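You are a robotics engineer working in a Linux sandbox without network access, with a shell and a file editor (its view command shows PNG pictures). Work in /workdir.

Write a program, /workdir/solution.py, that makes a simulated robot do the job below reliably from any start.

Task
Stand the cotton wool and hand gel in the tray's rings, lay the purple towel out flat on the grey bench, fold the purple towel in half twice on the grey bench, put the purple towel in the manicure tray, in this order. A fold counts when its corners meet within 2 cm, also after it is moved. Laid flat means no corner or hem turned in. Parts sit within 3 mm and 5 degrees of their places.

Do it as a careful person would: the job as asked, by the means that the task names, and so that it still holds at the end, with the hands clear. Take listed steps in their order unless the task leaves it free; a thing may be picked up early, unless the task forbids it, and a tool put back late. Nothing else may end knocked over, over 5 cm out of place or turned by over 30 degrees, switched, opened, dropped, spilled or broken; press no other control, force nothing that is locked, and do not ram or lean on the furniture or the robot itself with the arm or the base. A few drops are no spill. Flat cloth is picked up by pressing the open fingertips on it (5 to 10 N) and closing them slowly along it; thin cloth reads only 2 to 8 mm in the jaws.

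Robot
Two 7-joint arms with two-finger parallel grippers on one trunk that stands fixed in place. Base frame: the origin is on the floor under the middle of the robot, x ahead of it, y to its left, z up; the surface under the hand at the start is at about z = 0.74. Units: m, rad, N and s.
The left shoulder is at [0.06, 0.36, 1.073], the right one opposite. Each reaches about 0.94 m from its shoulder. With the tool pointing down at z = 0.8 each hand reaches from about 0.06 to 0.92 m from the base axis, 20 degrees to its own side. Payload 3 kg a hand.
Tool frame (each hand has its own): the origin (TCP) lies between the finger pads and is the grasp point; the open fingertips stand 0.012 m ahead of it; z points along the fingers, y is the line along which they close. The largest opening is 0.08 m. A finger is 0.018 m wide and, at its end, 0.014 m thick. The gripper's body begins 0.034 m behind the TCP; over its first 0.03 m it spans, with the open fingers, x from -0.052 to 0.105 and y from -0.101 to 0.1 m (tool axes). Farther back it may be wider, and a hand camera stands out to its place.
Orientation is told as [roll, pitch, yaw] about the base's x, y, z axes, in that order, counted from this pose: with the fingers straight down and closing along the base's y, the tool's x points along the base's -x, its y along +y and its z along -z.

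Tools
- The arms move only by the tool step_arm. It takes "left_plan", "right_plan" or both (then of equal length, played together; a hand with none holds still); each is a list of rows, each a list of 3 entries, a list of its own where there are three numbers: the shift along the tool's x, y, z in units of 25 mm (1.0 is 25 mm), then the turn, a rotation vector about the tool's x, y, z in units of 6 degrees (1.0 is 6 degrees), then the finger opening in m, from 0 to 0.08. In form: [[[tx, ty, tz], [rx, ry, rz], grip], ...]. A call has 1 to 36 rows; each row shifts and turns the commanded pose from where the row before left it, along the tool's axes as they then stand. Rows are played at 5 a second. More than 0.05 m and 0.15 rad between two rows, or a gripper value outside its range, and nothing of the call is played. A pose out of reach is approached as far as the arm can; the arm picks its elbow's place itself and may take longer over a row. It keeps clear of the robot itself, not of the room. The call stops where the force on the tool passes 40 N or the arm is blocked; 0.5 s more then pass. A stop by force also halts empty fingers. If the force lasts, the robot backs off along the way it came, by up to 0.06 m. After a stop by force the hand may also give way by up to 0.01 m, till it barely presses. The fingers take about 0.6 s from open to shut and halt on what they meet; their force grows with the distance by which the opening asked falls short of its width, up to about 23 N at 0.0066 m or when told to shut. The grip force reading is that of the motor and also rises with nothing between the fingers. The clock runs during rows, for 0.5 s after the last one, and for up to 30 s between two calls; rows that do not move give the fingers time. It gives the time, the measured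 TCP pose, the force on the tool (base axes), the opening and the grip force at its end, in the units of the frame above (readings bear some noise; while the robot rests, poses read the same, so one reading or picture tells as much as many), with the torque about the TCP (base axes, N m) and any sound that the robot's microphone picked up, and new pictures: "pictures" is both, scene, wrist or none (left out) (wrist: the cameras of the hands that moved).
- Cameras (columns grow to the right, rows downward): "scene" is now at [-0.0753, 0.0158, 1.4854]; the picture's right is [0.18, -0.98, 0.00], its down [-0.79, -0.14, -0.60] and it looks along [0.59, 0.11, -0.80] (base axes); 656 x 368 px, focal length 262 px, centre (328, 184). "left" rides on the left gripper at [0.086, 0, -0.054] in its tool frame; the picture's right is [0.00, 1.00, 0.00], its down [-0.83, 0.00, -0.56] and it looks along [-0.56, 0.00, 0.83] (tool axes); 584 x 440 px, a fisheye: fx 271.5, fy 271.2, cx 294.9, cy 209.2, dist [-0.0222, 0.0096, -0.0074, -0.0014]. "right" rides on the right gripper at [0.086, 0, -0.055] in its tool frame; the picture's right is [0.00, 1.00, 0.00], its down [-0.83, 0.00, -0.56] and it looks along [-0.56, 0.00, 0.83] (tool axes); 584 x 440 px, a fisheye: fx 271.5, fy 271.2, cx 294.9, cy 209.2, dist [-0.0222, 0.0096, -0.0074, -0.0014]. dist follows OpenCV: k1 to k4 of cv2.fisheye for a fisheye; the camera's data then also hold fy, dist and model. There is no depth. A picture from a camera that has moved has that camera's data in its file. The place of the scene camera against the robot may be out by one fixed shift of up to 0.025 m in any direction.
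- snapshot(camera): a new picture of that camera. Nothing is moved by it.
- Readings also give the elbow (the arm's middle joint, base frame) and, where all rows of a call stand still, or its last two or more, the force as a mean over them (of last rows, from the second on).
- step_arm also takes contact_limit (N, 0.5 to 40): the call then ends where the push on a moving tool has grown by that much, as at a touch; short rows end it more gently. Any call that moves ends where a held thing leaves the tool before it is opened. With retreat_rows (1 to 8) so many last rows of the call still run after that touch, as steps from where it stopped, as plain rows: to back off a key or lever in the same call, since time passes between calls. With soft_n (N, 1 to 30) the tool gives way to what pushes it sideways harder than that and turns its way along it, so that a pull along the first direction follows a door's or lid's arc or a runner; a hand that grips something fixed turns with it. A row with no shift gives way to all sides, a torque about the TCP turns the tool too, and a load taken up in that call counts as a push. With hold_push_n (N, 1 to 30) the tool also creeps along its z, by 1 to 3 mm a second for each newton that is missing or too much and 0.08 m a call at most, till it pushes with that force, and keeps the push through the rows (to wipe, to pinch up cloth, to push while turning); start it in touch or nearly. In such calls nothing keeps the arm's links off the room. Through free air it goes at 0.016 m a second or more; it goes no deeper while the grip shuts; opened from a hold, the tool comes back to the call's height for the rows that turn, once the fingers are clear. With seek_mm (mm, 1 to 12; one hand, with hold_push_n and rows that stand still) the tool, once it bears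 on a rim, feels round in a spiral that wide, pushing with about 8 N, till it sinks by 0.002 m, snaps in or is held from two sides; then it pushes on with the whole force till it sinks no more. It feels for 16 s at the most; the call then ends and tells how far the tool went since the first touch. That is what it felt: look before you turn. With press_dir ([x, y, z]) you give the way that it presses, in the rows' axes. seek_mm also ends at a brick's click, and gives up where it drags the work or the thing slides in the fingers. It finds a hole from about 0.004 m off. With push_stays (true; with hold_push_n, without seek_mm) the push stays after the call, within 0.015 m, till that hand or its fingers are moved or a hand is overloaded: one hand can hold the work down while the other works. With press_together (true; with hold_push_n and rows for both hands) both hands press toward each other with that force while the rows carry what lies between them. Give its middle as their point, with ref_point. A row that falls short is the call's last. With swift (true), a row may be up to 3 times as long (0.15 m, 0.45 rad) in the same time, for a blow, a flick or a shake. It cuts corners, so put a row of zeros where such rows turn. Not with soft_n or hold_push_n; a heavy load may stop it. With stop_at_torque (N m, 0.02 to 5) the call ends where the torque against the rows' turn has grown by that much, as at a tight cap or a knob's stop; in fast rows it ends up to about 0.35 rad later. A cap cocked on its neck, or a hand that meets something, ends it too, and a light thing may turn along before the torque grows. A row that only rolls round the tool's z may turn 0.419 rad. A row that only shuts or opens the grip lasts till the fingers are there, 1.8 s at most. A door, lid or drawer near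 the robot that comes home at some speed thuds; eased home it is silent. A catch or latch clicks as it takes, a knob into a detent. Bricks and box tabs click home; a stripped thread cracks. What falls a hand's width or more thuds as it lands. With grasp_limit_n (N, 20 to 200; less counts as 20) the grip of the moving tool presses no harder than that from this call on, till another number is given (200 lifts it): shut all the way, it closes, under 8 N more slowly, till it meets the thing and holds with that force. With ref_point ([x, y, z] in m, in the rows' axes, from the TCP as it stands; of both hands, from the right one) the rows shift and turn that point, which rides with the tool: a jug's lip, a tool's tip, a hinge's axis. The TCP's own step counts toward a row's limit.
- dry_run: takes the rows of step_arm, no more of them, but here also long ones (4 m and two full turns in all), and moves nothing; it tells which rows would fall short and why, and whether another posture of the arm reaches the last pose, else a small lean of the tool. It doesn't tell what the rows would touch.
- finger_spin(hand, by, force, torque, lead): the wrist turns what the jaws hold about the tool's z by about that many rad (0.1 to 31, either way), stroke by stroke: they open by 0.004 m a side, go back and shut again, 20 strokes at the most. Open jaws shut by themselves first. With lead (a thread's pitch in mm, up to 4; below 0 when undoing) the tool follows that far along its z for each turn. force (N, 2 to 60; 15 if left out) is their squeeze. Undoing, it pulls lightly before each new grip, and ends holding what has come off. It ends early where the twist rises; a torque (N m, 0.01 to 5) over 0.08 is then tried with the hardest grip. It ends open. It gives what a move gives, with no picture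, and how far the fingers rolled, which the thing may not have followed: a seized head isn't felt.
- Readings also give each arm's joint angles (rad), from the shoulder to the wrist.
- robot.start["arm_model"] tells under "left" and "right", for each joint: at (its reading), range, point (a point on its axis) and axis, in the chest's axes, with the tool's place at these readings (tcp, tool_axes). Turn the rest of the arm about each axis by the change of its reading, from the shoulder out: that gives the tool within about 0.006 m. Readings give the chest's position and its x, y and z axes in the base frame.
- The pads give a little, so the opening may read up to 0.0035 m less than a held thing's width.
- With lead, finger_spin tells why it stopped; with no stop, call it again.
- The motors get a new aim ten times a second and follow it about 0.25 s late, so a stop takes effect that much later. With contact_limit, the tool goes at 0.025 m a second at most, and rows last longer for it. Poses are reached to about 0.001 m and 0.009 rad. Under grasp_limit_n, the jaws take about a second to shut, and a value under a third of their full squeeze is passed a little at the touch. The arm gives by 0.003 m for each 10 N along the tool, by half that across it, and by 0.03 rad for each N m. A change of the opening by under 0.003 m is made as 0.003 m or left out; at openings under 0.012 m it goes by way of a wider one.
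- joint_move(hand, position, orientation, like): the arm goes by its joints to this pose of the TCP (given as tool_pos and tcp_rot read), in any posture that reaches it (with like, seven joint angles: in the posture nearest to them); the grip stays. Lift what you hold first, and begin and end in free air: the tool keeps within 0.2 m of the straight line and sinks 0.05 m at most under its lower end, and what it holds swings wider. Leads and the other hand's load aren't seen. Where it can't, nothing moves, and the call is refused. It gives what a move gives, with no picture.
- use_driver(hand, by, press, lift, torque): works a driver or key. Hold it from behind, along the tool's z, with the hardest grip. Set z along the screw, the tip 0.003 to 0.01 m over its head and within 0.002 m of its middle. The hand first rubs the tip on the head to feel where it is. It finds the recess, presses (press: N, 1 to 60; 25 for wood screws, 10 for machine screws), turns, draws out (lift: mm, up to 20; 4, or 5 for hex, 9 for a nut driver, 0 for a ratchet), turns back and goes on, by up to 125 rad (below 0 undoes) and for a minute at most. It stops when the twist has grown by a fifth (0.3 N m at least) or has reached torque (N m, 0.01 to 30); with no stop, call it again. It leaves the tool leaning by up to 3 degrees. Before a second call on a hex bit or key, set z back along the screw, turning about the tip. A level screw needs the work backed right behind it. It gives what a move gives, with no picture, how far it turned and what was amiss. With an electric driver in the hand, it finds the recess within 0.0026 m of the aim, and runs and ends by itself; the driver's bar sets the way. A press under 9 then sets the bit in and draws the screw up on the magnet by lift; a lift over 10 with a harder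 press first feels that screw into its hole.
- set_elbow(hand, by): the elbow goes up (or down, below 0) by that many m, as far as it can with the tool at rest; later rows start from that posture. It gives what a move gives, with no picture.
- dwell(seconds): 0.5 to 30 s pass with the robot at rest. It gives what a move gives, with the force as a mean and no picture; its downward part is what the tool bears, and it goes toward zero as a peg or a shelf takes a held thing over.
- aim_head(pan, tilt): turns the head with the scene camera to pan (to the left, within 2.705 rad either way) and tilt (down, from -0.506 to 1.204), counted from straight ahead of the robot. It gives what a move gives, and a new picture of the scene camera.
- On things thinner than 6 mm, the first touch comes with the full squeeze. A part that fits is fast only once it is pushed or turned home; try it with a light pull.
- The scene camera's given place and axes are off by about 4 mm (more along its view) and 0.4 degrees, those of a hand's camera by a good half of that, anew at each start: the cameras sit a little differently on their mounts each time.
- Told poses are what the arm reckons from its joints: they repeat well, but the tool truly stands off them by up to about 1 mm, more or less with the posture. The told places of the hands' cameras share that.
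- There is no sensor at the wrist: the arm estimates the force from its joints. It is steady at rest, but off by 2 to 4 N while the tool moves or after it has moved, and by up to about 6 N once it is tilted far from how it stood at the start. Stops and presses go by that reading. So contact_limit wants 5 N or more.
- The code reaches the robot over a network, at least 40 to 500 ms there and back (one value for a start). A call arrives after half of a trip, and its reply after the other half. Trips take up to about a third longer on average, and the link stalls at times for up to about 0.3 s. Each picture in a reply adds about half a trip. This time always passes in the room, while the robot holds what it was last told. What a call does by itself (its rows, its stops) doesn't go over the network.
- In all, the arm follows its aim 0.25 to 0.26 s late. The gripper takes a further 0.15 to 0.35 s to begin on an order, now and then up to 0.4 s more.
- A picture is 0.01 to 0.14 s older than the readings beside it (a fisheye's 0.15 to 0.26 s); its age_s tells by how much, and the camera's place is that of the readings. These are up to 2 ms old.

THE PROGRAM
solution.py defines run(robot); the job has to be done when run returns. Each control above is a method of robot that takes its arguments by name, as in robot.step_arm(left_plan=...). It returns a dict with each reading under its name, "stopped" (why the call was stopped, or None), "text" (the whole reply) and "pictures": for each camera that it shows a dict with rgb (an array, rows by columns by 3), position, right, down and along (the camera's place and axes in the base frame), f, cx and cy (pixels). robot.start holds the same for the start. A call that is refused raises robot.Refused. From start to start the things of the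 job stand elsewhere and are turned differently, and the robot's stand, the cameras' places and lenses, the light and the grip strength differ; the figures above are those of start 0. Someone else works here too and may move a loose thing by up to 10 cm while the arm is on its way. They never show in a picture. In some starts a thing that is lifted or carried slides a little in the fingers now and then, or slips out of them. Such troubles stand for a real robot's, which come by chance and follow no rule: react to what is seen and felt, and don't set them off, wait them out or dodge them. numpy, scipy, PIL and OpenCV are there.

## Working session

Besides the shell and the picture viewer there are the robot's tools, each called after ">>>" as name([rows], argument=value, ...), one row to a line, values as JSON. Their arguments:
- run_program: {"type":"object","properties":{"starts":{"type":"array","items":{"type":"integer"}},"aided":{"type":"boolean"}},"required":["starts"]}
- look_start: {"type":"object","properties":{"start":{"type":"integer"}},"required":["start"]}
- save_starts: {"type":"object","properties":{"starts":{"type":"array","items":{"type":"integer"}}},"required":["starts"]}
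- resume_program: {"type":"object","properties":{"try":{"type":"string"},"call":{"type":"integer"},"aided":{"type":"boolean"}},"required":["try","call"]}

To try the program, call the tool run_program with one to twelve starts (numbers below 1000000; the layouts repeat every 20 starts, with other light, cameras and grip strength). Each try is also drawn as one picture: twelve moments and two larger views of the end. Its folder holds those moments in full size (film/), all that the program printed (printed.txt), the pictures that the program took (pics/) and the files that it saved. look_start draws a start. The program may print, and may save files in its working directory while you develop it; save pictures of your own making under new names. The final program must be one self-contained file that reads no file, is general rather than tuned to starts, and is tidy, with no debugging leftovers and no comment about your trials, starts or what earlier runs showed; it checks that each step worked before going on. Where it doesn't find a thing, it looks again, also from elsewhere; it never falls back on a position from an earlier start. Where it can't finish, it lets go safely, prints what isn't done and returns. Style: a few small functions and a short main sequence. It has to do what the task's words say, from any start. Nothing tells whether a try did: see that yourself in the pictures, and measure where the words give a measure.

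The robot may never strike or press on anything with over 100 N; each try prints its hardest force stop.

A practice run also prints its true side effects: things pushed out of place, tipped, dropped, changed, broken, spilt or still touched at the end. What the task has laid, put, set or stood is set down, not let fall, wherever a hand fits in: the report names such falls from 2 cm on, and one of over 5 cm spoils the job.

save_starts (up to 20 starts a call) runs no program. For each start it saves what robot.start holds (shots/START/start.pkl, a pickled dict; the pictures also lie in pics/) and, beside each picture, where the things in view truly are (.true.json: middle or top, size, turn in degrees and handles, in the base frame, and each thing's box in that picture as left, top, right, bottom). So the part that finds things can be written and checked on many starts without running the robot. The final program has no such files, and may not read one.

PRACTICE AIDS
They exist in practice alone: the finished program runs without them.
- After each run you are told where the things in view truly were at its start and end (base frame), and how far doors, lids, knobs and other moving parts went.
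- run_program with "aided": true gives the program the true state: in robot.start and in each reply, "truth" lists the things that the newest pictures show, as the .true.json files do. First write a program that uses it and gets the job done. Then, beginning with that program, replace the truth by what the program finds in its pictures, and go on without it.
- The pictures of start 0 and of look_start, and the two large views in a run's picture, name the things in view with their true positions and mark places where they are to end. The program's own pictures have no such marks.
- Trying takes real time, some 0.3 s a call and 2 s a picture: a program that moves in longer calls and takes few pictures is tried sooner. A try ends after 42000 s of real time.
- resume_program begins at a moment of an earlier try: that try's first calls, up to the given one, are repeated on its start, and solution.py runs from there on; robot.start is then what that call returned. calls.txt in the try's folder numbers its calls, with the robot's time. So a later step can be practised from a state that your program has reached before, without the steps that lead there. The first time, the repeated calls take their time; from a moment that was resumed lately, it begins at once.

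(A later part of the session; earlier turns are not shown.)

>>> run_program(starts=[203,204,205,207,208,209,210,211,212,213,214,215], aided=true)

```text
start 203: the program ran to its end; ended at 355 s after 119 calls; force stops 0; side effects: none; picture: runs/028_start203/film.png
truly, at the start (base frame, m): manicure tray middle [0.504, 0.308, 0.75], turned -96.0 degrees; cotton wool jar middle [0.5, 0.557, 0.774], turned -74.0 degrees; hand gel bottle middle [0.411, 0.505, 0.784], turned -104.0 degrees; purple towel middle [0.499, -0.025, 0.761], its own corners [[0.56, 0.004, 0.743], [0.517, 0.081, 0.743], [0.413, 0.075, 0.745], [0.415, -0.188, 0.753]], 33% lying open; grey bench top [0.647, -0.26, 0.74], turned 90.0 degrees; manicure tray top [0.5, 0.265, 0.744], turned 84.0 degrees; black powder jar middle [0.546, -0.34, 0.761], turned -90.0 degrees; yellow powder jar middle [0.611, -0.34, 0.761], turned -90.0 degrees; green lacquer bottle middle [0.676, -0.34, 0.774], turned -90.0 degrees; purple powder jar middle [0.546, -0.405, 0.761], turned -90.0 degrees; beige powder jar middle [0.611, -0.405, 0.761], turned -90.0 degrees; red lacquer bottle middle [0.741, -0.34, 0.774], turned -90.0 degrees; orange lacquer bottle middle [0.676, -0.405, 0.774], turned -90.0 degrees
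truly, at the end (base frame, m): manicure tray middle [0.504, 0.308, 0.75], turned -96.0 degrees; cotton wool jar middle [0.573, 0.403, 0.778], turned -69.0 degrees; hand gel bottle middle [0.453, 0.414, 0.788], turned -25.0 degrees; purple towel middle [0.505, 0.267, 0.757], its own corners [[0.613, 0.328, 0.761], [0.602, 0.331, 0.765], [0.625, 0.32, 0.747], [0.609, 0.323, 0.755]], 27% lying open; grey bench top [0.647, -0.26, 0.74], turned 90.0 degrees; manicure tray top [0.5, 0.265, 0.744], turned 84.0 degrees; purple powder jar middle [0.546, -0.405, 0.761], turned -90.0 degrees; stepped side middle [0.639, -0.469, 0.801], turned -90.0 degrees; stepped side middle [0.639, -0.521, 0.801], turned -90.0 degrees; beige powder jar middle [0.611, -0.405, 0.761], turned -90.0 degrees; black powder jar middle [0.546, -0.34, 0.761], turned -90.0 degrees; silver glitter pot middle [0.551, -0.615, 0.753], turned -90.0 degrees; slotted block middle [0.639, -0.495, 0.748], turned -90.0 degrees; yellow powder jar middle [0.611, -0.34, 0.761], turned -90.0 degrees; orange lacquer bottle middle [0.676, -0.405, 0.774], turned -90.0 degrees; gold glitter pot middle [0.551, -0.685, 0.753], turned -90.0 degrees

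start 204: the program ran to its end; ended at 318 s after 128 calls; force stops 0; side effects: none; picture: runs/028_start204/film.png
truly, at the start (base frame, m): manicure tray middle [0.477, 0.251, 0.75], turned -93.0 degrees; cotton wool jar middle [0.539, 0.506, 0.774], turned -76.0 degrees; hand gel bottle middle [0.425, 0.469, 0.784], turned -102.0 degrees; purple towel middle [0.506, -0.053, 0.761], its own corners [[0.56, -0.017, 0.743], [0.492, 0.046, 0.743], [0.395, 0.026, 0.748], [0.457, -0.232, 0.75]], 33% lying open; grey bench top [0.647, -0.31, 0.74], turned 90.0 degrees; manicure tray top [0.475, 0.207, 0.744], turned 87.0 degrees; yellow powder jar middle [0.611, -0.39, 0.761], turned -90.0 degrees; black powder jar middle [0.546, -0.39, 0.761], turned -90.0 degrees; green lacquer bottle middle [0.676, -0.39, 0.774], turned -90.0 degrees; red lacquer bottle middle [0.741, -0.39, 0.774], turned -90.0 degrees; beige powder jar middle [0.611, -0.455, 0.761], turned -90.0 degrees; purple powder jar middle [0.546, -0.455, 0.761], turned -90.0 degrees; orange lacquer bottle middle [0.676, -0.455, 0.774], turned -90.0 degrees; blue lacquer bottle middle [0.741, -0.455, 0.774], turned -90.0 degrees; stepped side middle [0.639, -0.519, 0.801], turned -90.0 degrees; slotted block middle [0.639, -0.545, 0.748], turned -90.0 degrees
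truly, at the end (base frame, m): manicure tray middle [0.477, 0.251, 0.75], turned -93.0 degrees; cotton wool jar middle [0.541, 0.348, 0.778], turned 41.0 degrees; hand gel bottle middle [0.422, 0.355, 0.788], turned -102.0 degrees; purple towel middle [0.471, 0.211, 0.757], its own corners [[0.587, 0.271, 0.753], [0.578, 0.276, 0.763], [0.57, 0.274, 0.747], [0.568, 0.273, 0.753]], 27% lying open; grey bench top [0.647, -0.31, 0.74], turned 90.0 degrees; manicure tray top [0.474, 0.208, 0.744], turned 87.0 degrees; purple powder jar middle [0.546, -0.455, 0.761], turned -90.0 degrees; black powder jar middle [0.546, -0.39, 0.761], turned -90.0 degrees; beige powder jar middle [0.611, -0.455, 0.761], turned -90.0 degrees; stepped side middle [0.639, -0.519, 0.801], turned -90.0 degrees; yellow powder jar middle [0.611, -0.39, 0.761], turned -90.0 degrees; stepped side middle [0.639, -0.571, 0.801], turned -90.0 degrees; slotted block middle [0.639, -0.545, 0.748], turned -90.0 degrees; orange lacquer bottle middle [0.676, -0.455, 0.774], turned -90.0 degrees; silver glitter pot middle [0.551, -0.665, 0.753], turned -90.0 degrees; green lacquer bottle middle [0.676, -0.39, 0.774], turned -90.0 degrees

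start 205: the program ran to its end; ended at 596 s after 199 calls; force stops 0; side effects: none; picture: runs/028_start205/film.png
truly, at the start (base frame, m): manicure tray middle [0.454, 0.253, 0.75], turned -174.0 degrees; cotton wool jar middle [0.509, 0.51, 0.774], turned -90.0 degrees; hand gel bottle middle [0.419, 0.483, 0.784], turned -100.0 degrees; purple towel middle [0.456, -0.129, 0.76], its own corners [[0.514, -0.091, 0.743], [0.459, -0.02, 0.743], [0.356, -0.043, 0.744], [0.395, -0.303, 0.752]], 34% lying open; grey bench top [0.647, -0.31, 0.74], turned 90.0 degrees; manicure tray top [0.411, 0.248, 0.744], turned 6.0 degrees; black powder jar middle [0.546, -0.39, 0.761], turned -90.0 degrees; yellow powder jar middle [0.611, -0.39, 0.761], turned -90.0 degrees; green lacquer bottle middle [0.676, -0.39, 0.774], turned -90.0 degrees; red lacquer bottle middle [0.741, -0.39, 0.774], turned -90.0 degrees; purple powder jar middle [0.546, -0.455, 0.761], turned -90.0 degrees; beige powder jar middle [0.611, -0.455, 0.761], turned -90.0 degrees; orange lacquer bottle middle [0.676, -0.455, 0.774], turned -90.0 degrees; blue lacquer bottle middle [0.741, -0.455, 0.774], turned -90.0 degrees; stepped side middle [0.639, -0.519, 0.801], turned -90.0 degrees
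truly, at the end (base frame, m): manicure tray middle [0.455, 0.246, 0.75], turned -175.0 degrees; cotton wool jar middle [0.56, 0.197, 0.778], turned 42.0 degrees; hand gel bottle middle [0.721, 0.483, 0.756], turned -176.0 degrees; purple towel middle [0.409, 0.239, 0.758], its own corners [[0.477, 0.168, 0.76], [0.462, 0.156, 0.776], [0.485, 0.127, 0.747], [0.479, 0.142, 0.759]], 26% lying open; grey bench top [0.647, -0.31, 0.74], turned 90.0 degrees; manicure tray top [0.412, 0.242, 0.744], turned 5.0 degrees; purple powder jar middle [0.546, -0.455, 0.761], turned -90.0 degrees; black powder jar middle [0.546, -0.39, 0.761], turned -90.0 degrees; beige powder jar middle [0.611, -0.455, 0.761], turned -90.0 degrees; stepped side middle [0.639, -0.519, 0.801], turned -90.0 degrees; yellow powder jar middle [0.611, -0.39, 0.761], turned -90.0 degrees; stepped side middle [0.639, -0.571, 0.801], turned -90.0 degrees; slotted block middle [0.639, -0.545, 0.748], turned -90.0 degrees; orange lacquer bottle middle [0.676, -0.455, 0.774], turned -90.0 degrees; silver glitter pot middle [0.551, -0.665, 0.753], turned -90.0 degrees; green lacquer bottle middle [0.676, -0.39, 0.774], turned -90.0 degrees

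start 207: the program ran to its end; ended at 279 s after 111 calls; force stops 0; side effects: none; picture: runs/028_start207/film.png
truly, at the start (base frame, m): manicure tray middle [0.534, 0.255, 0.75], turned -101.0 degrees; cotton wool jar middle [0.536, 0.497, 0.774], turned -87.0 degrees; hand gel bottle middle [0.429, 0.493, 0.784], turned -103.0 degrees; purple towel middle [0.536, -0.093, 0.761], its own corners [[0.589, -0.059, 0.743], [0.521, 0.012, 0.743], [0.431, -0.01, 0.744], [0.477, -0.269, 0.753]], 36% lying open; grey bench top [0.647, -0.31, 0.74], turned 90.0 degrees; manicure tray top [0.526, 0.212, 0.744], turned 79.0 degrees; black powder jar middle [0.546, -0.39, 0.761], turned -90.0 degrees; yellow powder jar middle [0.611, -0.39, 0.761], turned -90.0 degrees; green lacquer bottle middle [0.676, -0.39, 0.774], turned -90.0 degrees; red lacquer bottle middle [0.741, -0.39, 0.774], turned -90.0 degrees; purple powder jar middle [0.546, -0.455, 0.761], turned -90.0 degrees; beige powder jar middle [0.611, -0.455, 0.761], turned -90.0 degrees; orange lacquer bottle middle [0.676, -0.455, 0.774], turned -90.0 degrees; blue lacquer bottle middle [0.741, -0.455, 0.774], turned -90.0 degrees; stepped side middle [0.639, -0.519, 0.801], turned -90.0 degrees
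truly, at the end (base frame, m): manicure tray middle [0.534, 0.255, 0.75], turned -101.0 degrees; cotton wool jar middle [0.613, 0.342, 0.778], turned -87.0 degrees; hand gel bottle middle [0.494, 0.363, 0.788], turned -24.0 degrees; purple towel middle [0.533, 0.216, 0.757], its own corners [[0.65, 0.265, 0.76], [0.635, 0.266, 0.766], [0.645, 0.267, 0.747], [0.647, 0.268, 0.755]], 26% lying open; grey bench top [0.647, -0.31, 0.74], turned 90.0 degrees; manicure tray top [0.526, 0.212, 0.744], turned 79.0 degrees; purple powder jar middle [0.546, -0.455, 0.761], turned -90.0 degrees; black powder jar middle [0.546, -0.39, 0.761], turned -90.0 degrees; beige powder jar middle [0.611, -0.455, 0.761], turned -90.0 degrees; stepped side middle [0.639, -0.519, 0.801], turned -90.0 degrees; yellow powder jar middle [0.611, -0.39, 0.761], turned -90.0 degrees; stepped side middle [0.639, -0.571, 0.801], turned -90.0 degrees; slotted block middle [0.639, -0.545, 0.748], turned -90.0 degrees; orange lacquer bottle middle [0.676, -0.455, 0.774], turned -90.0 degrees; silver glitter pot middle [0.551, -0.665, 0.753], turned -90.0 degrees; green lacquer bottle middle [0.676, -0.39, 0.774], turned -90.0 degrees

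start 208: the program ran to its end; ended at 280 s after 113 calls; force stops 0; side effects: none; picture: runs/028_start208/film.png
truly, at the start (base frame, m): manicure tray middle [0.497, 0.242, 0.75], turned -81.0 degrees; cotton wool jar middle [0.497, 0.507, 0.774], turned -90.0 degrees; hand gel bottle middle [0.431, 0.454, 0.784], turned -81.0 degrees; purple towel middle [0.455, -0.073, 0.763], its own corners [[0.521, -0.055, 0.743], [0.478, 0.027, 0.743], [0.355, 0.022, 0.745], [0.354, -0.227, 0.753]], 34% lying open; grey bench top [0.647, -0.31, 0.74], turned 90.0 degrees; manicure tray top [0.504, 0.199, 0.744], turned 99.0 degrees; green lacquer bottle middle [0.676, -0.39, 0.774], turned -90.0 degrees; yellow powder jar middle [0.611, -0.39, 0.761], turned -90.0 degrees; black powder jar middle [0.546, -0.39, 0.761], turned -90.0 degrees; red lacquer bottle middle [0.741, -0.39, 0.774], turned -90.0 degrees; orange lacquer bottle middle [0.676, -0.455, 0.774], turned -90.0 degrees; beige powder jar middle [0.611, -0.455, 0.761], turned -90.0 degrees; purple powder jar middle [0.546, -0.455, 0.761], turned -90.0 degrees; blue lacquer bottle middle [0.741, -0.455, 0.774], turned -90.0 degrees
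truly, at the end (base frame, m): manicure tray middle [0.497, 0.241, 0.75], turned -81.0 degrees; cotton wool jar middle [0.541, 0.348, 0.778], turned 133.0 degrees; hand gel bottle middle [0.422, 0.33, 0.788], turned -81.0 degrees; purple towel middle [0.505, 0.198, 0.757], its own corners [[0.6, 0.276, 0.76], [0.589, 0.283, 0.765], [0.596, 0.281, 0.747], [0.599, 0.276, 0.755]], 26% lying open; grey bench top [0.647, -0.31, 0.74], turned 90.0 degrees; manicure tray top [0.504, 0.198, 0.744], turned 99.0 degrees; purple powder jar middle [0.546, -0.455, 0.761], turned -90.0 degrees; black powder jar middle [0.546, -0.39, 0.761], turned -90.0 degrees; beige powder jar middle [0.611, -0.455, 0.761], turned -90.0 degrees; stepped side middle [0.639, -0.519, 0.801], turned -90.0 degrees; yellow powder jar middle [0.611, -0.39, 0.761], turned -90.0 degrees; stepped side middle [0.639, -0.571, 0.801], turned -90.0 degrees; slotted block middle [0.639, -0.545, 0.748], turned -90.0 degrees; orange lacquer bottle middle [0.676, -0.455, 0.774], turned -90.0 degrees; silver glitter pot middle [0.551, -0.665, 0.753], turned -90.0 degrees; green lacquer bottle middle [0.676, -0.39, 0.774], turned -90.0 degrees

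start 209: the program ran to its end; ended at 282 s after 112 calls; force stops 0; side effects: none; picture: runs/028_start209/film.png
truly, at the start (base frame, m): manicure tray middle [0.438, 0.242, 0.75], turned -93.0 degrees; cotton wool jar middle [0.509, 0.446, 0.774], turned -94.0 degrees; hand gel bottle middle [0.418, 0.471, 0.784], turned -61.0 degrees; purple towel middle [0.476, -0.068, 0.761], its own corners [[0.529, -0.029, 0.743], [0.46, 0.031, 0.743], [0.362, 0.008, 0.746], [0.431, -0.247, 0.751]], 33% lying open; grey bench top [0.647, -0.31, 0.74], turned 90.0 degrees; manicure tray top [0.436, 0.199, 0.744], turned 87.0 degrees; green lacquer bottle middle [0.676, -0.39, 0.774], turned -90.0 degrees; yellow powder jar middle [0.611, -0.39, 0.761], turned -90.0 degrees; red lacquer bottle middle [0.741, -0.39, 0.774], turned -90.0 degrees; black powder jar middle [0.546, -0.39, 0.761], turned -90.0 degrees; orange lacquer bottle middle [0.676, -0.455, 0.774], turned -90.0 degrees; beige powder jar middle [0.611, -0.455, 0.761], turned -90.0 degrees; blue lacquer bottle middle [0.741, -0.455, 0.774], turned -90.0 degrees; purple powder jar middle [0.546, -0.455, 0.761], turned -90.0 degrees; stepped side middle [0.639, -0.519, 0.801], turned -90.0 degrees
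truly, at the end (base frame, m): manicure tray middle [0.437, 0.243, 0.75], turned -93.0 degrees; cotton wool jar middle [0.501, 0.341, 0.778], turned -94.0 degrees; hand gel bottle middle [0.381, 0.346, 0.788], turned 22.0 degrees; purple towel middle [0.438, 0.205, 0.757], its own corners [[0.534, 0.273, 0.759], [0.534, 0.277, 0.764], [0.551, 0.27, 0.747], [0.546, 0.261, 0.757]], 26% lying open; grey bench top [0.647, -0.31, 0.74], turned 90.0 degrees; manicure tray top [0.435, 0.2, 0.744], turned 87.0 degrees; purple powder jar middle [0.546, -0.455, 0.761], turned -90.0 degrees; black powder jar middle [0.546, -0.39, 0.761], turned -90.0 degrees; beige powder jar middle [0.611, -0.455, 0.761], turned -90.0 degrees; stepped side middle [0.639, -0.519, 0.801], turned -90.0 degrees; yellow powder jar middle [0.611, -0.39, 0.761], turned -90.0 degrees; stepped side middle [0.639, -0.571, 0.801], turned -90.0 degrees; slotted block middle [0.639, -0.545, 0.748], turned -90.0 degrees; orange lacquer bottle middle [0.676, -0.455, 0.774], turned -90.0 degrees; silver glitter pot middle [0.551, -0.665, 0.753], turned -90.0 degrees; green lacquer bottle middle [0.676, -0.39, 0.774], turned -90.0 degrees

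start 210: the program ran to its end; ended at 333 s after 123 calls; force stops 0; side effects: none; picture: runs/028_start210/film.png
truly, at the start (base frame, m): manicure tray middle [0.464, 0.257, 0.75], turned -99.0 degrees; cotton wool jar middle [0.504, 0.5, 0.774], turned -93.0 degrees; hand gel bottle middle [0.411, 0.483, 0.784], turned -97.0 degrees; purple towel middle [0.486, -0.085, 0.761], its own corners [[0.553, -0.063, 0.743], [0.502, 0.017, 0.743], [0.419, 0.034, 0.758], [0.378, -0.227, 0.752]], 33% lying open; grey bench top [0.647, -0.31, 0.74], turned 90.0 degrees; manicure tray top [0.457, 0.214, 0.744], turned 81.0 degrees; yellow powder jar middle [0.611, -0.39, 0.761], turned -90.0 degrees; green lacquer bottle middle [0.676, -0.39, 0.774], turned -90.0 degrees; black powder jar middle [0.546, -0.39, 0.761], turned -90.0 degrees; red lacquer bottle middle [0.741, -0.39, 0.774], turned -90.0 degrees; beige powder jar middle [0.611, -0.455, 0.761], turned -90.0 degrees; orange lacquer bottle middle [0.676, -0.455, 0.774], turned -90.0 degrees; purple powder jar middle [0.546, -0.455, 0.761], turned -90.0 degrees; blue lacquer bottle middle [0.741, -0.455, 0.774], turned -90.0 degrees; stepped side middle [0.639, -0.519, 0.801], turned -90.0 degrees; slotted block middle [0.639, -0.545, 0.748], turned -90.0 degrees
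truly, at the end (base frame, m): manicure tray middle [0.463, 0.257, 0.75], turned -98.0 degrees; cotton wool jar middle [0.536, 0.346, 0.778], turned 136.0 degrees; hand gel bottle middle [0.419, 0.365, 0.788], turned -90.0 degrees; purple towel middle [0.456, 0.217, 0.757], its own corners [[0.572, 0.27, 0.76], [0.561, 0.268, 0.766], [0.568, 0.268, 0.747], [0.568, 0.26, 0.754]], 26% lying open; grey bench top [0.647, -0.31, 0.74], turned 90.0 degrees; manicure tray top [0.456, 0.214, 0.744], turned 82.0 degrees; purple powder jar middle [0.546, -0.455, 0.761], turned -90.0 degrees; black powder jar middle [0.546, -0.39, 0.761], turned -90.0 degrees; beige powder jar middle [0.611, -0.455, 0.761], turned -90.0 degrees; stepped side middle [0.639, -0.519, 0.801], turned -90.0 degrees; yellow powder jar middle [0.611, -0.39, 0.761], turned -90.0 degrees; stepped side middle [0.639, -0.571, 0.801], turned -90.0 degrees; slotted block middle [0.639, -0.545, 0.748], turned -90.0 degrees; orange lacquer bottle middle [0.676, -0.455, 0.774], turned -90.0 degrees; silver glitter pot middle [0.551, -0.665, 0.753], turned -90.0 degrees; green lacquer bottle middle [0.676, -0.39, 0.774], turned -90.0 degrees
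Not done: put the towel in the tray (the towel does not lie neatly inside the tray)

start 211: the program ran to its end; ended at 344 s after 122 calls; force stops 0; side effects: none; picture: runs/028_start211/film.png
truly, at the start (base frame, m): manicure tray middle [0.438, 0.243, 0.75], turned -88.0 degrees; cotton wool jar middle [0.527, 0.471, 0.774], turned -106.0 degrees; hand gel bottle middle [0.409, 0.493, 0.784], turned -85.0 degrees; purple towel middle [0.459, -0.07, 0.764], its own corners [[0.51, -0.03, 0.743], [0.436, 0.026, 0.743], [0.338, -0.01, 0.744], [0.409, -0.241, 0.754]], 32% lying open; grey bench top [0.647, -0.31, 0.74], turned 90.0 degrees; manicure tray top [0.439, 0.2, 0.744], turned 92.0 degrees; black powder jar middle [0.546, -0.39, 0.761], turned -90.0 degrees; yellow powder jar middle [0.611, -0.39, 0.761], turned -90.0 degrees; green lacquer bottle middle [0.676, -0.39, 0.774], turned -90.0 degrees; red lacquer bottle middle [0.741, -0.39, 0.774], turned -90.0 degrees; purple powder jar middle [0.546, -0.455, 0.761], turned -90.0 degrees; beige powder jar middle [0.611, -0.455, 0.761], turned -90.0 degrees; orange lacquer bottle middle [0.676, -0.455, 0.774], turned -90.0 degrees
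truly, at the end (base frame, m): manicure tray middle [0.437, 0.243, 0.75], turned -88.0 degrees; cotton wool jar middle [0.494, 0.345, 0.778], turned -105.0 degrees; hand gel bottle middle [0.373, 0.34, 0.788], turned 48.0 degrees; purple towel middle [0.443, 0.202, 0.757], its own corners [[0.541, 0.277, 0.76], [0.529, 0.275, 0.767], [0.55, 0.276, 0.747], [0.539, 0.274, 0.754]], 26% lying open; grey bench top [0.647, -0.31, 0.74], turned 90.0 degrees; manicure tray top [0.439, 0.199, 0.744], turned 92.0 degrees; purple powder jar middle [0.546, -0.455, 0.761], turned -90.0 degrees; black powder jar middle [0.546, -0.39, 0.761], turned -90.0 degrees; beige powder jar middle [0.611, -0.455, 0.761], turned -90.0 degrees; stepped side middle [0.639, -0.519, 0.801], turned -90.0 degrees; yellow powder jar middle [0.611, -0.39, 0.761], turned -90.0 degrees; stepped side middle [0.639, -0.571, 0.801], turned -90.0 degrees; slotted block middle [0.639, -0.545, 0.748], turned -90.0 degrees; orange lacquer bottle middle [0.676, -0.455, 0.774], turned -90.0 degrees; silver glitter pot middle [0.551, -0.665, 0.753], turned -90.0 degrees; green lacquer bottle middle [0.676, -0.39, 0.774], turned -90.0 degrees

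start 212: the program ran to its end; ended at 308 s after 116 calls; force stops 0; side effects: none; picture: runs/028_start212/film.png
truly, at the start (base frame, m): manicure tray middle [0.466, 0.263, 0.75], turned -83.0 degrees; cotton wool jar middle [0.49, 0.48, 0.774], turned -67.0 degrees; hand gel bottle middle [0.403, 0.467, 0.784], turned -74.0 degrees; purple towel middle [0.503, -0.045, 0.762], its own corners [[0.567, -0.014, 0.743], [0.517, 0.06, 0.743], [0.391, 0.034, 0.75], [0.421, -0.201, 0.753]], 31% lying open; grey bench top [0.647, -0.31, 0.74], turned 90.0 degrees; manicure tray top [0.471, 0.22, 0.744], turned 97.0 degrees; black powder jar middle [0.546, -0.39, 0.761], turned -90.0 degrees; yellow powder jar middle [0.611, -0.39, 0.761], turned -90.0 degrees; green lacquer bottle middle [0.676, -0.39, 0.774], turned -90.0 degrees; red lacquer bottle middle [0.741, -0.39, 0.774], turned -90.0 degrees; purple powder jar middle [0.546, -0.455, 0.761], turned -90.0 degrees; beige powder jar middle [0.611, -0.455, 0.761], turned -90.0 degrees; orange lacquer bottle middle [0.676, -0.455, 0.774], turned -90.0 degrees; blue lacquer bottle middle [0.741, -0.455, 0.774], turned -90.0 degrees
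truly, at the end (base frame, m): manicure tray middle [0.466, 0.263, 0.75], turned -83.0 degrees; cotton wool jar middle [0.512, 0.37, 0.778], turned 133.0 degrees; hand gel bottle middle [0.394, 0.355, 0.788], turned -74.0 degrees; purple towel middle [0.478, 0.227, 0.757], its own corners [[0.561, 0.302, 0.763], [0.548, 0.322, 0.76], [0.579, 0.318, 0.747], [0.565, 0.301, 0.755]], 28% lying open; grey bench top [0.647, -0.31, 0.74], turned 90.0 degrees; manicure tray top [0.471, 0.22, 0.744], turned 97.0 degrees; purple powder jar middle [0.546, -0.455, 0.761], turned -90.0 degrees; black powder jar middle [0.546, -0.39, 0.761], turned -90.0 degrees; beige powder jar middle [0.611, -0.455, 0.761], turned -90.0 degrees; stepped side middle [0.639, -0.519, 0.801], turned -90.0 degrees; yellow powder jar middle [0.611, -0.39, 0.761], turned -90.0 degrees; stepped side middle [0.639, -0.571, 0.801], turned -90.0 degrees; slotted block middle [0.639, -0.545, 0.748], turned -90.0 degrees; orange lacquer bottle middle [0.676, -0.455, 0.774], turned -90.0 degrees; silver glitter pot middle [0.551, -0.665, 0.753], turned -90.0 degrees; green lacquer bottle middle [0.676, -0.39, 0.774], turned -90.0 degrees

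start 213: the program ran to its end; ended at 286 s after 115 calls; force stops 1, the hardest at 40 N; side effects: none; picture: runs/028_start213/film.png
truly, at the start (base frame, m): manicure tray middle [0.433, 0.147, 0.75], turned -92.0 degrees; cotton wool jar middle [0.545, 0.399, 0.774], turned -103.0 degrees; hand gel bottle middle [0.41, 0.385, 0.784], turned -84.0 degrees; purple towel middle [0.547, -0.261, 0.76], its own corners [[0.598, -0.215, 0.743], [0.527, -0.156, 0.743], [0.436, -0.192, 0.76], [0.516, -0.443, 0.753]], 33% lying open; grey bench top [0.647, -0.41, 0.74], turned 90.0 degrees; manicure tray top [0.432, 0.104, 0.744], turned 88.0 degrees; black powder jar middle [0.546, -0.49, 0.761], turned -90.0 degrees; yellow powder jar middle [0.611, -0.49, 0.761], turned -90.0 degrees; green lacquer bottle middle [0.676, -0.49, 0.774], turned -90.0 degrees; purple powder jar middle [0.546, -0.555, 0.761], turned -90.0 degrees; beige powder jar middle [0.611, -0.555, 0.761], turned -90.0 degrees; red lacquer bottle middle [0.741, -0.49, 0.774], turned -90.0 degrees; orange lacquer bottle middle [0.676, -0.555, 0.774], turned -90.0 degrees
truly, at the end (base frame, m): manicure tray middle [0.568, 0.314, 0.75], turned -147.0 degrees; cotton wool jar middle [0.502, 0.425, 0.77], turned -59.0 degrees; hand gel bottle middle [0.731, 0.38, 0.756], turned -163.0 degrees; purple towel middle [0.538, 0.287, 0.757], its own corners [[0.65, 0.241, 0.759], [0.646, 0.249, 0.765], [0.657, 0.226, 0.747], [0.645, 0.24, 0.753]], 26% lying open; grey bench top [0.647, -0.41, 0.74], turned 90.0 degrees; manicure tray top [0.531, 0.29, 0.744], turned 33.0 degrees; black powder jar middle [0.546, -0.49, 0.761], turned -90.0 degrees; purple powder jar middle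 [0.546, -0.555, 0.761], turned -90.0 degrees; yellow powder jar middle [0.611, -0.49, 0.761], turned -90.0 degrees; beige powder jar middle [0.611, -0.555, 0.761], turned -90.0 degrees; green lacquer bottle middle [0.676, -0.49, 0.774], turned -90.0 degrees; stepped side middle [0.639, -0.619, 0.801], turned -90.0 degrees; orange lacquer bottle middle [0.676, -0.555, 0.774], turned -90.0 degrees; stepped side middle [0.639, -0.671, 0.801], turned -90.0 degrees; slotted block middle [0.639, -0.645, 0.748], turned -90.0 degrees; red lacquer bottle middle [0.741, -0.49, 0.774], turned -90.0 degrees

start 214: the program ran to its end; ended at 340 s after 115 calls; force stops 0; side effects: none; picture: runs/028_start214/film.png
truly, at the start (base frame, m): manicure tray middle [0.492, 0.364, 0.75], turned -87.0 degrees; cotton wool jar middle [0.521, 0.597, 0.774], turned -116.0 degrees; hand gel bottle middle [0.422, 0.596, 0.784], turned -74.0 degrees; purple towel middle [0.518, 0.023, 0.762], its own corners [[0.58, 0.05, 0.743], [0.525, 0.125, 0.743], [0.426, 0.116, 0.744], [0.433, -0.142, 0.753]], 35% lying open; grey bench top [0.647, -0.21, 0.74], turned 90.0 degrees; manicure tray top [0.494, 0.321, 0.744], turned 93.0 degrees; green lacquer bottle middle [0.676, -0.29, 0.774], turned -90.0 degrees; yellow powder jar middle [0.611, -0.29, 0.761], turned -90.0 degrees; red lacquer bottle middle [0.741, -0.29, 0.774], turned -90.0 degrees; black powder jar middle [0.546, -0.29, 0.761], turned -90.0 degrees; orange lacquer bottle middle [0.676, -0.355, 0.774], turned -90.0 degrees; beige powder jar middle [0.611, -0.355, 0.761], turned -90.0 degrees; blue lacquer bottle middle [0.741, -0.355, 0.774], turned -90.0 degrees; purple powder jar middle [0.546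, -0.355, 0.761], turned -90.0 degrees; stepped side middle [0.639, -0.419, 0.801], turned -90.0 degrees; slotted block middle [0.639, -0.445, 0.748], turned -90.0 degrees
truly, at the end (base frame, m): manicure tray middle [0.492, 0.364, 0.75], turned -87.0 degrees; cotton wool jar middle [0.546, 0.467, 0.778], turned 45.0 degrees; hand gel bottle middle [0.426, 0.46, 0.788], turned -73.0 degrees; purple towel middle [0.499, 0.332, 0.757], its own corners [[0.587, 0.417, 0.763], [0.578, 0.416, 0.768], [0.6, 0.41, 0.747], [0.593, 0.406, 0.755]], 26% lying open; grey bench top [0.647, -0.21, 0.74], turned 90.0 degrees; manicure tray top [0.494, 0.321, 0.744], turned 93.0 degrees; silver glitter pot middle [0.551, -0.565, 0.753], turned -90.0 degrees; purple powder jar middle [0.546, -0.355, 0.761], turned -90.0 degrees; stepped side middle [0.639, -0.471, 0.801], turned -90.0 degrees; stepped side middle [0.639, -0.419, 0.801], turned -90.0 degrees; beige powder jar middle [0.611, -0.355, 0.761], turned -90.0 degrees; slotted block middle [0.639, -0.445, 0.748], turned -90.0 degrees; gold glitter pot middle [0.551, -0.635, 0.753], turned -90.0 degrees; black powder jar middle [0.546, -0.29, 0.761], turned -90.0 degrees; orange lacquer bottle middle [0.676, -0.355, 0.774], turned -90.0 degrees; yellow powder jar middle [0.611, -0.29, 0.761], turned -90.0 degrees

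start 215: the program ran to its end; ended at 299 s after 111 calls; force stops 0; side effects: none; picture: runs/028_start215/film.png
truly, at the start (base frame, m): manicure tray middle [0.491, 0.268, 0.75], turned -88.0 degrees; cotton wool jar middle [0.501, 0.473, 0.774], turned -78.0 degrees; hand gel bottle middle [0.404, 0.489, 0.784], turned -73.0 degrees; purple towel middle [0.476, -0.182, 0.761], its own corners [[0.525, -0.137, 0.743], [0.457, -0.076, 0.743], [0.359, -0.114, 0.745], [0.446, -0.362, 0.753]], 34% lying open; grey bench top [0.647, -0.31, 0.74], turned 90.0 degrees; manicure tray top [0.492, 0.225, 0.744], turned 92.0 degrees; yellow powder jar middle [0.611, -0.39, 0.761], turned -90.0 degrees; green lacquer bottle middle [0.676, -0.39, 0.774], turned -90.0 degrees; black powder jar middle [0.546, -0.39, 0.761], turned -90.0 degrees; red lacquer bottle middle [0.741, -0.39, 0.774], turned -90.0 degrees; beige powder jar middle [0.611, -0.455, 0.761], turned -90.0 degrees; orange lacquer bottle middle [0.676, -0.455, 0.774], turned -90.0 degrees; purple powder jar middle [0.546, -0.455, 0.761], turned -90.0 degrees; blue lacquer bottle middle [0.741, -0.455, 0.774], turned -90.0 degrees
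truly, at the end (base frame, m): manicure tray middle [0.491, 0.268, 0.75], turned -88.0 degrees; cotton wool jar middle [0.548, 0.371, 0.778], turned -75.0 degrees; hand gel bottle middle [0.428, 0.366, 0.788], turned 22.0 degrees; purple towel middle [0.495, 0.231, 0.758], its own corners [[0.588, 0.309, 0.758], [0.586, 0.307, 0.764], [0.603, 0.304, 0.747], [0.587, 0.301, 0.753]], 25% lying open; grey bench top [0.647, -0.31, 0.74], turned 90.0 degrees; manicure tray top [0.492, 0.225, 0.744], turned 92.0 degrees; purple powder jar middle [0.546, -0.455, 0.761], turned -90.0 degrees; black powder jar middle [0.546, -0.39, 0.761], turned -90.0 degrees; beige powder jar middle [0.611, -0.455, 0.761], turned -90.0 degrees; stepped side middle [0.639, -0.519, 0.801], turned -90.0 degrees; yellow powder jar middle [0.611, -0.39, 0.761], turned -90.0 degrees; stepped side middle [0.639, -0.571, 0.801], turned -90.0 degrees; slotted block middle [0.639, -0.545, 0.748], turned -90.0 degrees; orange lacquer bottle middle [0.676, -0.455, 0.774], turned -90.0 degrees; silver glitter pot middle [0.551, -0.665, 0.753], turned -90.0 degrees; green lacquer bottle middle [0.676, -0.39, 0.774], turned -90.0 degrees
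```

```bash
cd /workdir; python3 dev/L.py 028 things | sed 's/ man([^)]*)//g' | cut -c1-900
```

```text
start203 4 take SB jar has been moved | 6 let_go cot(540 614 774) han(411 505 784) | 12 take o 51.8 yaw -0 | 19 carry n 7 slid -1 | 21 seat at 0 0 2 | 29 take o 31.7 yaw 0 | 35 let_go cot(573 402 778) han(505 251 760 t91) | 38 lying_in deg -63 err -1 0 | 46 set_upright cot(573 403 778) han(720 545 756 t91) | 49 lying_in deg 90 err 1 3 | touch | 56 set_upright cot(573 403 778) han(716 551 784) | 62 take o 30.7 yaw 0 | 71 carry n 9 slid 1 | touch | 73 seat at 0 0 2 | 75 stand_things cot(573 403 778) han(453 414 788)
start204 6 take o 51.5 yaw -120 | STOP 7 carry the held thing left the tool | 10 let_go cot(709 531 766 t90) han(425 469 784) | 14 lying_in deg 26 err 4 3 | touch | 21 set_upright cot(736 479 766 t90) han(425 469 784) | 25 lying_in deg 90 err 1 4 | STOP 29 set_upright the held thing left the tool | 29 set_upright SB stopped in row 4 (left hand): the held thing left the tool; the comman | 31 let_go cot(737 490 766 t90) han(425 469 784) | 35 lying_in deg 86 err 1 4 | touch | 42 set_upright cot(739 503 774) han(425 469 784) | 48 take o 52.0 yaw -10 | 56 carry n 8 slid 0 | 58 seat at 0 0 3 | 66 take o 31.5 yaw -0 | 70 carry n 4 slid -1 | touch | 72 seat at 0 1 6 | 74 stand_things cot(541 348 778) han(422 355 788)
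start205 4 take SB jar has been moved | 6 let_go cot(519 577 774) han(419 483 784) | 12 take o 51.6 yaw -30 | STOP 18 carry the held thing left the tool | 18 carry SB stopped in row 3 (left hand): the held thing left the tool; the comman | touch | 21 let_go cot(558 367 778 t73) han(419 483 784) | 24 lying_in deg -83 err -2 6 | STOP 28 set_upright the held thing left the tool | 28 set_upright SB stopped in row 30 (left hand): the held thing left the tool; the comma | 30 let_go cot(718 493 766 t90) han(419 483 784) | 34 lying_in deg 60 err 1 6 | 41 set_upright cot(723 482 766 t90) han(419 483 784) | 45 lying_in deg 90 err 0 5 | touch | 52 set_upright cot(723 494 774) han(419 483 784) | 58 take o 51.6 yaw -0 | 68 carry n 10 slid 1 | 70 seat at 0 0 1 | 78 take o 31.3 yaw -40 | STOP 79 carry the held thing left the tool | 80 let_go cot(559 204 778) han(489 457 756 t91) | 83 lying_in deg 14 er
start207 6 take o 52.0 yaw -140 | 12 carry n 6 slid 0 | 14 seat at 0 0 2 | 22 take o 32.1 yaw 0 | 28 let_go cot(613 342 778) han(535 462 756 t91) | 31 lying_in deg -22 err 1 -1 | touch | 38 set_upright cot(613 342 778) han(720 489 756 t91) | 41 lying_in deg 88 err -1 4 | touch | 48 set_upright cot(613 342 778) han(721 494 784) | 54 take o 30.9 yaw 0 | 63 carry n 9 slid -1 | touch | 65 seat at 0 -1 4 | 67 stand_things cot(613 342 778) han(494 363 788)
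start208 6 take o 51.6 yaw -120 | 12 let_go cot(574 493 766 t90) han(431 454 784) | 15 lying_in deg -139 err -1 -1 | 21 take o 32.0 yaw 0 | 26 carry n 5 slid -1 | 28 seat at 0 0 3 | 33 lying_in deg -138 err 0 -1 | 41 set_upright cot(723 473 766 t90) han(423 331 788) | 44 lying_in deg 91 err -1 4 | touch | 51 set_upright cot(723 485 774) han(423 331 788) | 58 take o 52.0 yaw -80 | 65 carry n 7 slid 1 | 67 seat at 0 -1 2 | 69 stand_things cot(541 348 778) han(422 330 788)
start209 6 take o 51.7 yaw -160 | 10 carry n 4 slid 0 | touch | 12 seat at 0 0 4 | 20 take o 30.9 yaw 0 | 26 let_go cot(503 341 778) han(412 192 760 t91) | 29 lying_in deg -144 err -2 0 | touch | 37 set_upright cot(503 341 778) han(719 480 756 t91) | 40 lying_in deg 88 err 1 5 | touch | 47 set_upright cot(503 341 778) han(721 486 784) | 53 take o 30.3 yaw -0 | 64 carry n 11 slid 1 | touch | 66 seat at -1 -1 5 | 68 stand_things cot(501 341 778) han(381 346 788)
start210 6 take o 51.5 yaw -140 | REACH 9 carry ['left hand out of reach, approached as far as the arm can: row 5 (row 5: joint 6, 7 at its end (1 is at the shoulder); short by 0.019 m and 0.017 rad)'] [- | REACH 10 let_go ['left hand out of reach, approached as far as the arm can: row 1 (row 1: joint 6, 7 at its end (1 is at the shoulder); short by 0.022 m and 0.017 rad)']  | 12 let_go cot(523 495 766 t90) han(411 483 784) | 15 lying_in deg 168 err -3 1 | 21 take o 31.7 yaw -10 | STOP 23 carry the held thing left the tool | 23 carry SB stopped in row 3 (left hand): the held thing left the tool; the comman | touch | 26 let_go cot(523 495 766 t90) han(411 443 784) | 32 take o 31.4 yaw 10 | 35 carry n 3 slid 0 | 37 seat at 0 0 3 | 42 lying_in deg 168 err -3 0 | 50 set_upright cot(722 489 766 t90) han(420 365 788) | 54 lying_in deg 90 err -2 5 | touch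 | 61 set_upright cot(723 501 774) han(4
start211 6 take o 52.0 yaw -140 | 11 carry n 5 slid 1 | 13 seat at 0 1 2 | 21 take o 32.1 yaw -0 | 27 let_go cot(494 345 778) han(411 192 760 t91) | 30 lying_in deg -148 err -2 -3 | STOP 34 set_upright the held thing left the tool | 34 set_upright SB stopped in row 8 (left hand): the held thing left the tool; the comman | 36 let_go cot(494 345 778) han(477 231 760 t91) | 39 lying_in deg -148 err -2 -2 | touch | 46 set_upright cot(494 345 778) han(732 466 757 t90) | 49 lying_in deg 82 err 0 2 | touch | 56 set_upright cot(494 345 778) han(731 469 784) | 62 take o 32.3 yaw 0 | 74 carry n 12 slid 0 | touch | 76 seat at -1 0 4 | 78 stand_things cot(494 345 778) han(373 340 788)
start212 6 take o 51.5 yaw -150 | 12 let_go cot(487 231 770 t90) han(403 467 784) | 15 lying_in SB jar is to be found neither standing nor lying | 16 let_go cot(487 231 770 t90) han(403 467 784) | 19 lying_in SB jar is to be found neither standing nor lying | 20 let_go cot(487 231 770 t90) han(403 467 784) | 23 lying_in deg -168 err -3 1 | touch | 30 set_upright cot(710 495 766 t90) han(403 467 784) | 34 lying_in deg 89 err -1 2 | touch | 41 set_upright cot(711 506 774) han(403 467 784) | 47 take o 51.2 yaw -20 | 54 carry n 7 slid 0 | 56 seat at 0 -1 1 | 64 take o 31.0 yaw 0 | 68 carry n 4 slid 0 | touch | 70 seat at 0 0 3 | 72 stand_things cot(512 370 778) han(394 355 788)
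start213 6 take o 51.8 yaw 0 | 12 carry n 6 slid 0 | 14 seat at 0 0 1 | 22 take o 31.9 yaw -0 | STOP 27 carry the arm was blocked (forearm on something outside) | 29 let_go cot(497 246 778) han(461 363 756 t91) | 32 lying_in deg -173 err -2 -1 | touch | STOP 36 set_upright the held thing left the tool | 36 set_upright SB stopped in row 4 (left hand): the held thing left the tool; the comman | 39 let_go cot(498 245 778) han(470 307 757 t90) | 42 lying_in deg 179 err -2 0 | touch | 49 set_upright cot(596 268 770 t90) han(731 380 756 t91) | 52 lying_in deg 108 err 1 2 | touch | 54 set_upright SB the fingers don't get round gel | 56 let_go cot(596 268 770 t90) han(731 380 756 t91) | 59 lying_in deg 109 err 0 1 | touch | 61 set_upright SB the fingers don't get round gel | 63 let_go cot(596 268 770 t90) han(731 380 756 t91) | 66 lying_in deg 109 err 1 1 | touch | 68 set_upright SB the fingers 
start214 4 take SB jar has been moved | 6 let_go cot(521 597 774) han(422 596 784) | 12 take o 51.7 yaw -140 | 18 let_go cot(613 588 766 t90) han(422 596 784) | 21 lying_in deg -59 err 0 -2 | touch | 28 set_upright cot(708 598 766 t90) han(422 596 784) | 31 lying_in deg 89 err 1 4 | touch | 38 set_upright cot(707 643 774) han(422 596 784) | 44 take o 51.4 yaw -0 | 52 carry n 8 slid 1 | 54 seat at 0 0 2 | 62 take o 30.7 yaw 0 | 67 carry n 5 slid 1 | 69 seat at 0 0 3 | 71 stand_things cot(546 467 778) han(426 460 788)
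start215 6 take o 52.0 yaw -150 | 10 carry n 4 slid 1 | 12 seat at 0 0 3 | 20 take o 30.4 yaw 0 | 26 let_go cot(548 370 778) han(501 205 760 t91) | 29 lying_in deg -57 err -1 -1 | touch | 37 set_upright cot(548 371 778) han(720 501 756 t91) | 40 lying_in deg 90 err -1 4 | touch | 47 set_upright cot(548 371 778) han(719 507 784) | 53 take o 29.6 yaw -0 | 63 carry n 10 slid 8 | touch | 65 seat at 1 0 4 | 67 stand_things cot(548 371 778) han(428 366 788)
```

```bash
cd /workdir && python3 dev/L.py 028 towel | sed -E 's/[0-9]+ free_lane [^|]*\| //; s/ \| END.*//; s/ blunt [^|]*//g; s/[0-9]+ (pinch|as|FLAT|F1|F2|stk|SLIDE|DRAW|o) /\1 /g' | cut -c1-900
```

```text
start203 pinch o 48 74 | FLAT open 1.00 top 14 z 5 4 3 4 | as T size 440 278 deg -1| pinch o 45 61 | F1 top 24 near -8 -4 far 3 -6 | as T size 455 138 deg 0| o 80 | F2 top 43 z 17 23 3 11 MAX 13 -13 -1, -10 -6, -6 -6 | as T size 228 145 deg 0 | stk 540 11 deg 1 size 252 144 | SLIDE top 42 z 16 23 3 10 MAX 13 -13 2, -11 -4, -7 -4 | stk 701 250 deg -10 size 251 145 | o 122 | DRAW top 46 z 21 25 7 15 MAX 25 -11 3, 12 -8, -4 -5 | stk 399 272 deg -3 size 242 152
start204 pinch o 34 31 | FLAT open 0.94 top 11 z 3 3 3 6 | as F size 405 284 deg 0| pinch o 39 31 | FLAT open 1.00 top 11 z 4 6 3 3 | as T size 440 279 deg -3| pinch o 55 55 | F1 top 22 near -7 0 far -3 -8 | as T size 451 140 deg -1| o 75 | F2 top 43 z 11 20 3 10 MAX 18 -11 1, -15 3, -18 2 | as T size 227 146 deg -0 | stk 535 -36 deg -0 size 250 148 | SLIDE top 40 z 10 21 3 10 MAX 18 -12 5, -15 5, -18 4 | stk 677 201 deg -8 size 248 148 | o 133 | DRAW top 44 z 13 23 7 13 MAX 19 -9 5, -17 3, -19 2 | stk 362 212 deg -0 size 253 153
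start205 pinch o 29 52 | FLAT open 0.96 top 24 z 3 8 3 8 | as T size 436 281 deg 1| pinch o 75 46 | F1 top 31 near -55 -11 far 1 -8 | as T size 438 144 deg -2| o 99 | F2 top 53 z 15 33 3 13 MAX 29 16 -12, 28 0, 29 -4 | as T size 219 144 deg -4 | stk 540 -46 deg -4 size 229 145 | SLIDE top 54 z 15 32 3 12 MAX 26 -11 -17, 8 -24, 5 -26 | stk 425 37 deg -79 size 228 140 | o 128 | DRAW top 58 z 20 36 7 19 MAX 41 -15 -12, 8 -41, 2 -26 | stk 396 346 deg -84 size 220 146
start207 pinch o 60 34 | FLAT open 1.00 top 8 z 3 4 3 6 | as T size 438 278 deg -1| pinch o 46 71 | F1 top 24 near -8 -6 far 8 -4 | as T size 457 141 deg -0| o 82 | F2 top 51 z 17 24 3 11 MAX 16 -15 -7, -15 0, -6 1 | as T size 230 144 deg 0 | stk 521 -42 deg 0 size 259 145 | SLIDE top 47 z 15 23 3 10 MAX 17 -17 1, -14 5, -6 3 | stk 725 177 deg -15 size 256 143 | o 148 | DRAW top 50 z 20 26 7 15 MAX 15 -15 1, -5 2, -3 3 | stk 423 227 deg -6 size 251 152
start208 pinch o 40 32 | FLAT open 1.00 top 12 z 3 3 3 9 | as T size 441 278 deg -4| pinch o 56 56 | F1 top 22 near -11 2 far 7 -12 | as T size 457 140 deg -2| o 80 | F2 top 47 z 17 24 3 11 MAX 11 -10 3, -8 8, 0 0 | as T size 223 144 deg -2 | stk 531 -43 deg -2 size 260 146 | SLIDE top 45 z 17 23 3 11 MAX 13 -13 5, -8 7, 0 0 | stk 701 231 deg 5 size 259 145 | o 144 | DRAW top 44 z 20 25 7 15 MAX 13 -11 7, -4 5, -1 0 | stk 395 177 deg 11 size 254 154
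start209 pinch o 38 72 | FLAT open 0.98 top 24 z 3 3 3 8 | as T size 439 279 deg -4| pinch o 57 70 | F1 top 25 near -19 -5 far 10 -20 | as T size 458 141 deg -3| o 85 | F2 top 47 z 15 21 3 12 MAX 18 1 -1, -1 4, 9 -11 | as T size 223 150 deg 0 | stk 534 -31 deg 1 size 253 152 | SLIDE top 45 z 15 21 3 13 MAX 17 -1 1, 0 3, 6 -13 | stk 637 197 deg -9 size 247 150 | o 138 | DRAW top 49 z 19 24 7 17 MAX 20 0 4, 17 -3, 12 -12 | stk 330 208 deg 0 size 252 150
start210 pinch o 56 36 | FLAT open 0.99 top 11 z 4 4 3 4 | as T size 438 278 deg 1| pinch o 56 63 | F1 top 26 near -9 -10 far 5 -14 | as T size 457 144 deg -1| o 92 | F2 top 51 z 17 22 3 10 MAX 16 -15 -6, -11 0, -6 -10 | as T size 229 142 deg 1 | stk 538 -46 deg 2 size 259 142 | SLIDE top 50 z 17 22 3 10 MAX 16 -16 -1, -11 3, -8 -7 | stk 656 187 deg -12 size 256 143 | o 129 | DRAW top 52 z 20 26 7 14 MAX 11 -11 -2, -4 -2, -4 -10 | stk 345 232 deg -7 size 259 150 | 123 let_go cot(536 346 778) han(419 365 788) man(463 257 750)
start211 pinch o 48 36 | FLAT open 1.00 top 11 z 3 4 3 11 | as T size 441 279 deg -5| pinch o 83 48 | F1 top 26 near -12 -9 far 11 -12 | as T size 460 142 deg -4| o 80 | F2 top 49 z 14 23 3 8 MAX 14 -12 -3, -13 6, -1 -2 | as T size 227 142 deg -3 | stk 534 -35 deg -2 size 262 143 | SLIDE top 47 z 14 23 3 8 MAX 13 -13 -1, -12 6, -1 -2 | stk 640 208 deg -1 size 258 143 | o 126 | DRAW top 46 z 20 27 7 14 MAX 21 -12 -2, 9 -1, -2 -3 | stk 337 188 deg 7 size 243 151
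start212 pinch o 50 40 | FLAT open 0.99 top 14 z 5 4 3 4 | as T size 437 278 deg -5| pinch o 59 43 | F1 top 23 near -14 10 far 8 -24 | as T size 459 150 deg -3| o 73 | F2 top 46 z 19 23 3 11 MAX 20 -3 14, -3 18, 4 -1 | as T size 225 155 deg 0 | stk 536 -29 deg 0 size 260 156 | SLIDE top 44 z 19 20 3 11 MAX 23 -8 19, -4 18, 4 -1 | stk 674 250 deg 4 size 255 156 | o 112 | DRAW top 47 z 23 20 7 15 MAX 31 -13 20, 18 16, 4 -1 | stk 373 208 deg 12 size 251 159
start213 pinch o 41 50 | FLAT open 1.00 top 10 z 3 4 5 7 | as T size 441 278 deg -4| pinch o 42 43 | F1 top 25 near -14 -5 far 13 -16 | as T size 461 141 deg -3| o 78 | F2 top 48 z 13 21 3 8 MAX 16 -8 1, -13 6, -1 -6 | as T size 227 143 deg -3 | stk 533 -51 deg -2 size 258 145 | SLIDE top 47 z 14 21 3 8 MAX 16 -4 7, -2 14, -6 -2 | stk 641 117 deg -59 size 257 144 | o 113 | DRAW top 47 z 19 25 7 13 MAX 25 -4 8, 7 -15, -5 -1 | stk 479 372 deg -57 size 242 152
start214 pinch o 38 43 | FLAT open 0.99 top 15 z 5 4 3 13 | as T size 438 279 deg 1| pinch o 52 44 | F1 top 26 near -13 -5 far 8 -11 | as T size 458 142 deg 0| o 77 | F2 top 45 z 22 26 3 11 MAX 10 -6 -3, -5 -2, 2 -10 | as T size 224 144 deg 2 | stk 539 61 deg 2 size 255 146 | SLIDE top 44 z 20 25 3 11 MAX 14 -9 -1, -6 -3, 1 -11 | stk 699 335 deg -0 size 255 146 | o 126 | DRAW top 47 z 23 28 7 15 MAX 22 -9 -1, 13 -7, 6 -11 | stk 396 311 deg 10 size 247 152
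start215 pinch o 36 48 | FLAT open 1.00 top 11 z 3 3 3 10 | as T size 439 279 deg -3| pinch o 52 48 | F1 top 25 near -18 -4 far 7 -11 | as T size 457 141 deg -2| o 68 | F2 top 46 z 15 21 3 9 MAX 10 0 -4, -10 -3, -3 -9 | as T size 229 147 deg -0 | stk 533 -27 deg -1 size 254 145 | SLIDE top 45 z 14 21 3 9 MAX 10 -2 -3, -10 -2, -4 -9 | stk 693 234 deg -4 size 254 143 | o 116 | DRAW top 47 z 18 24 7 13 MAX 17 -2 -2, 15 -5, -1 -8 | stk 393 220 deg 6 size 243 152
```

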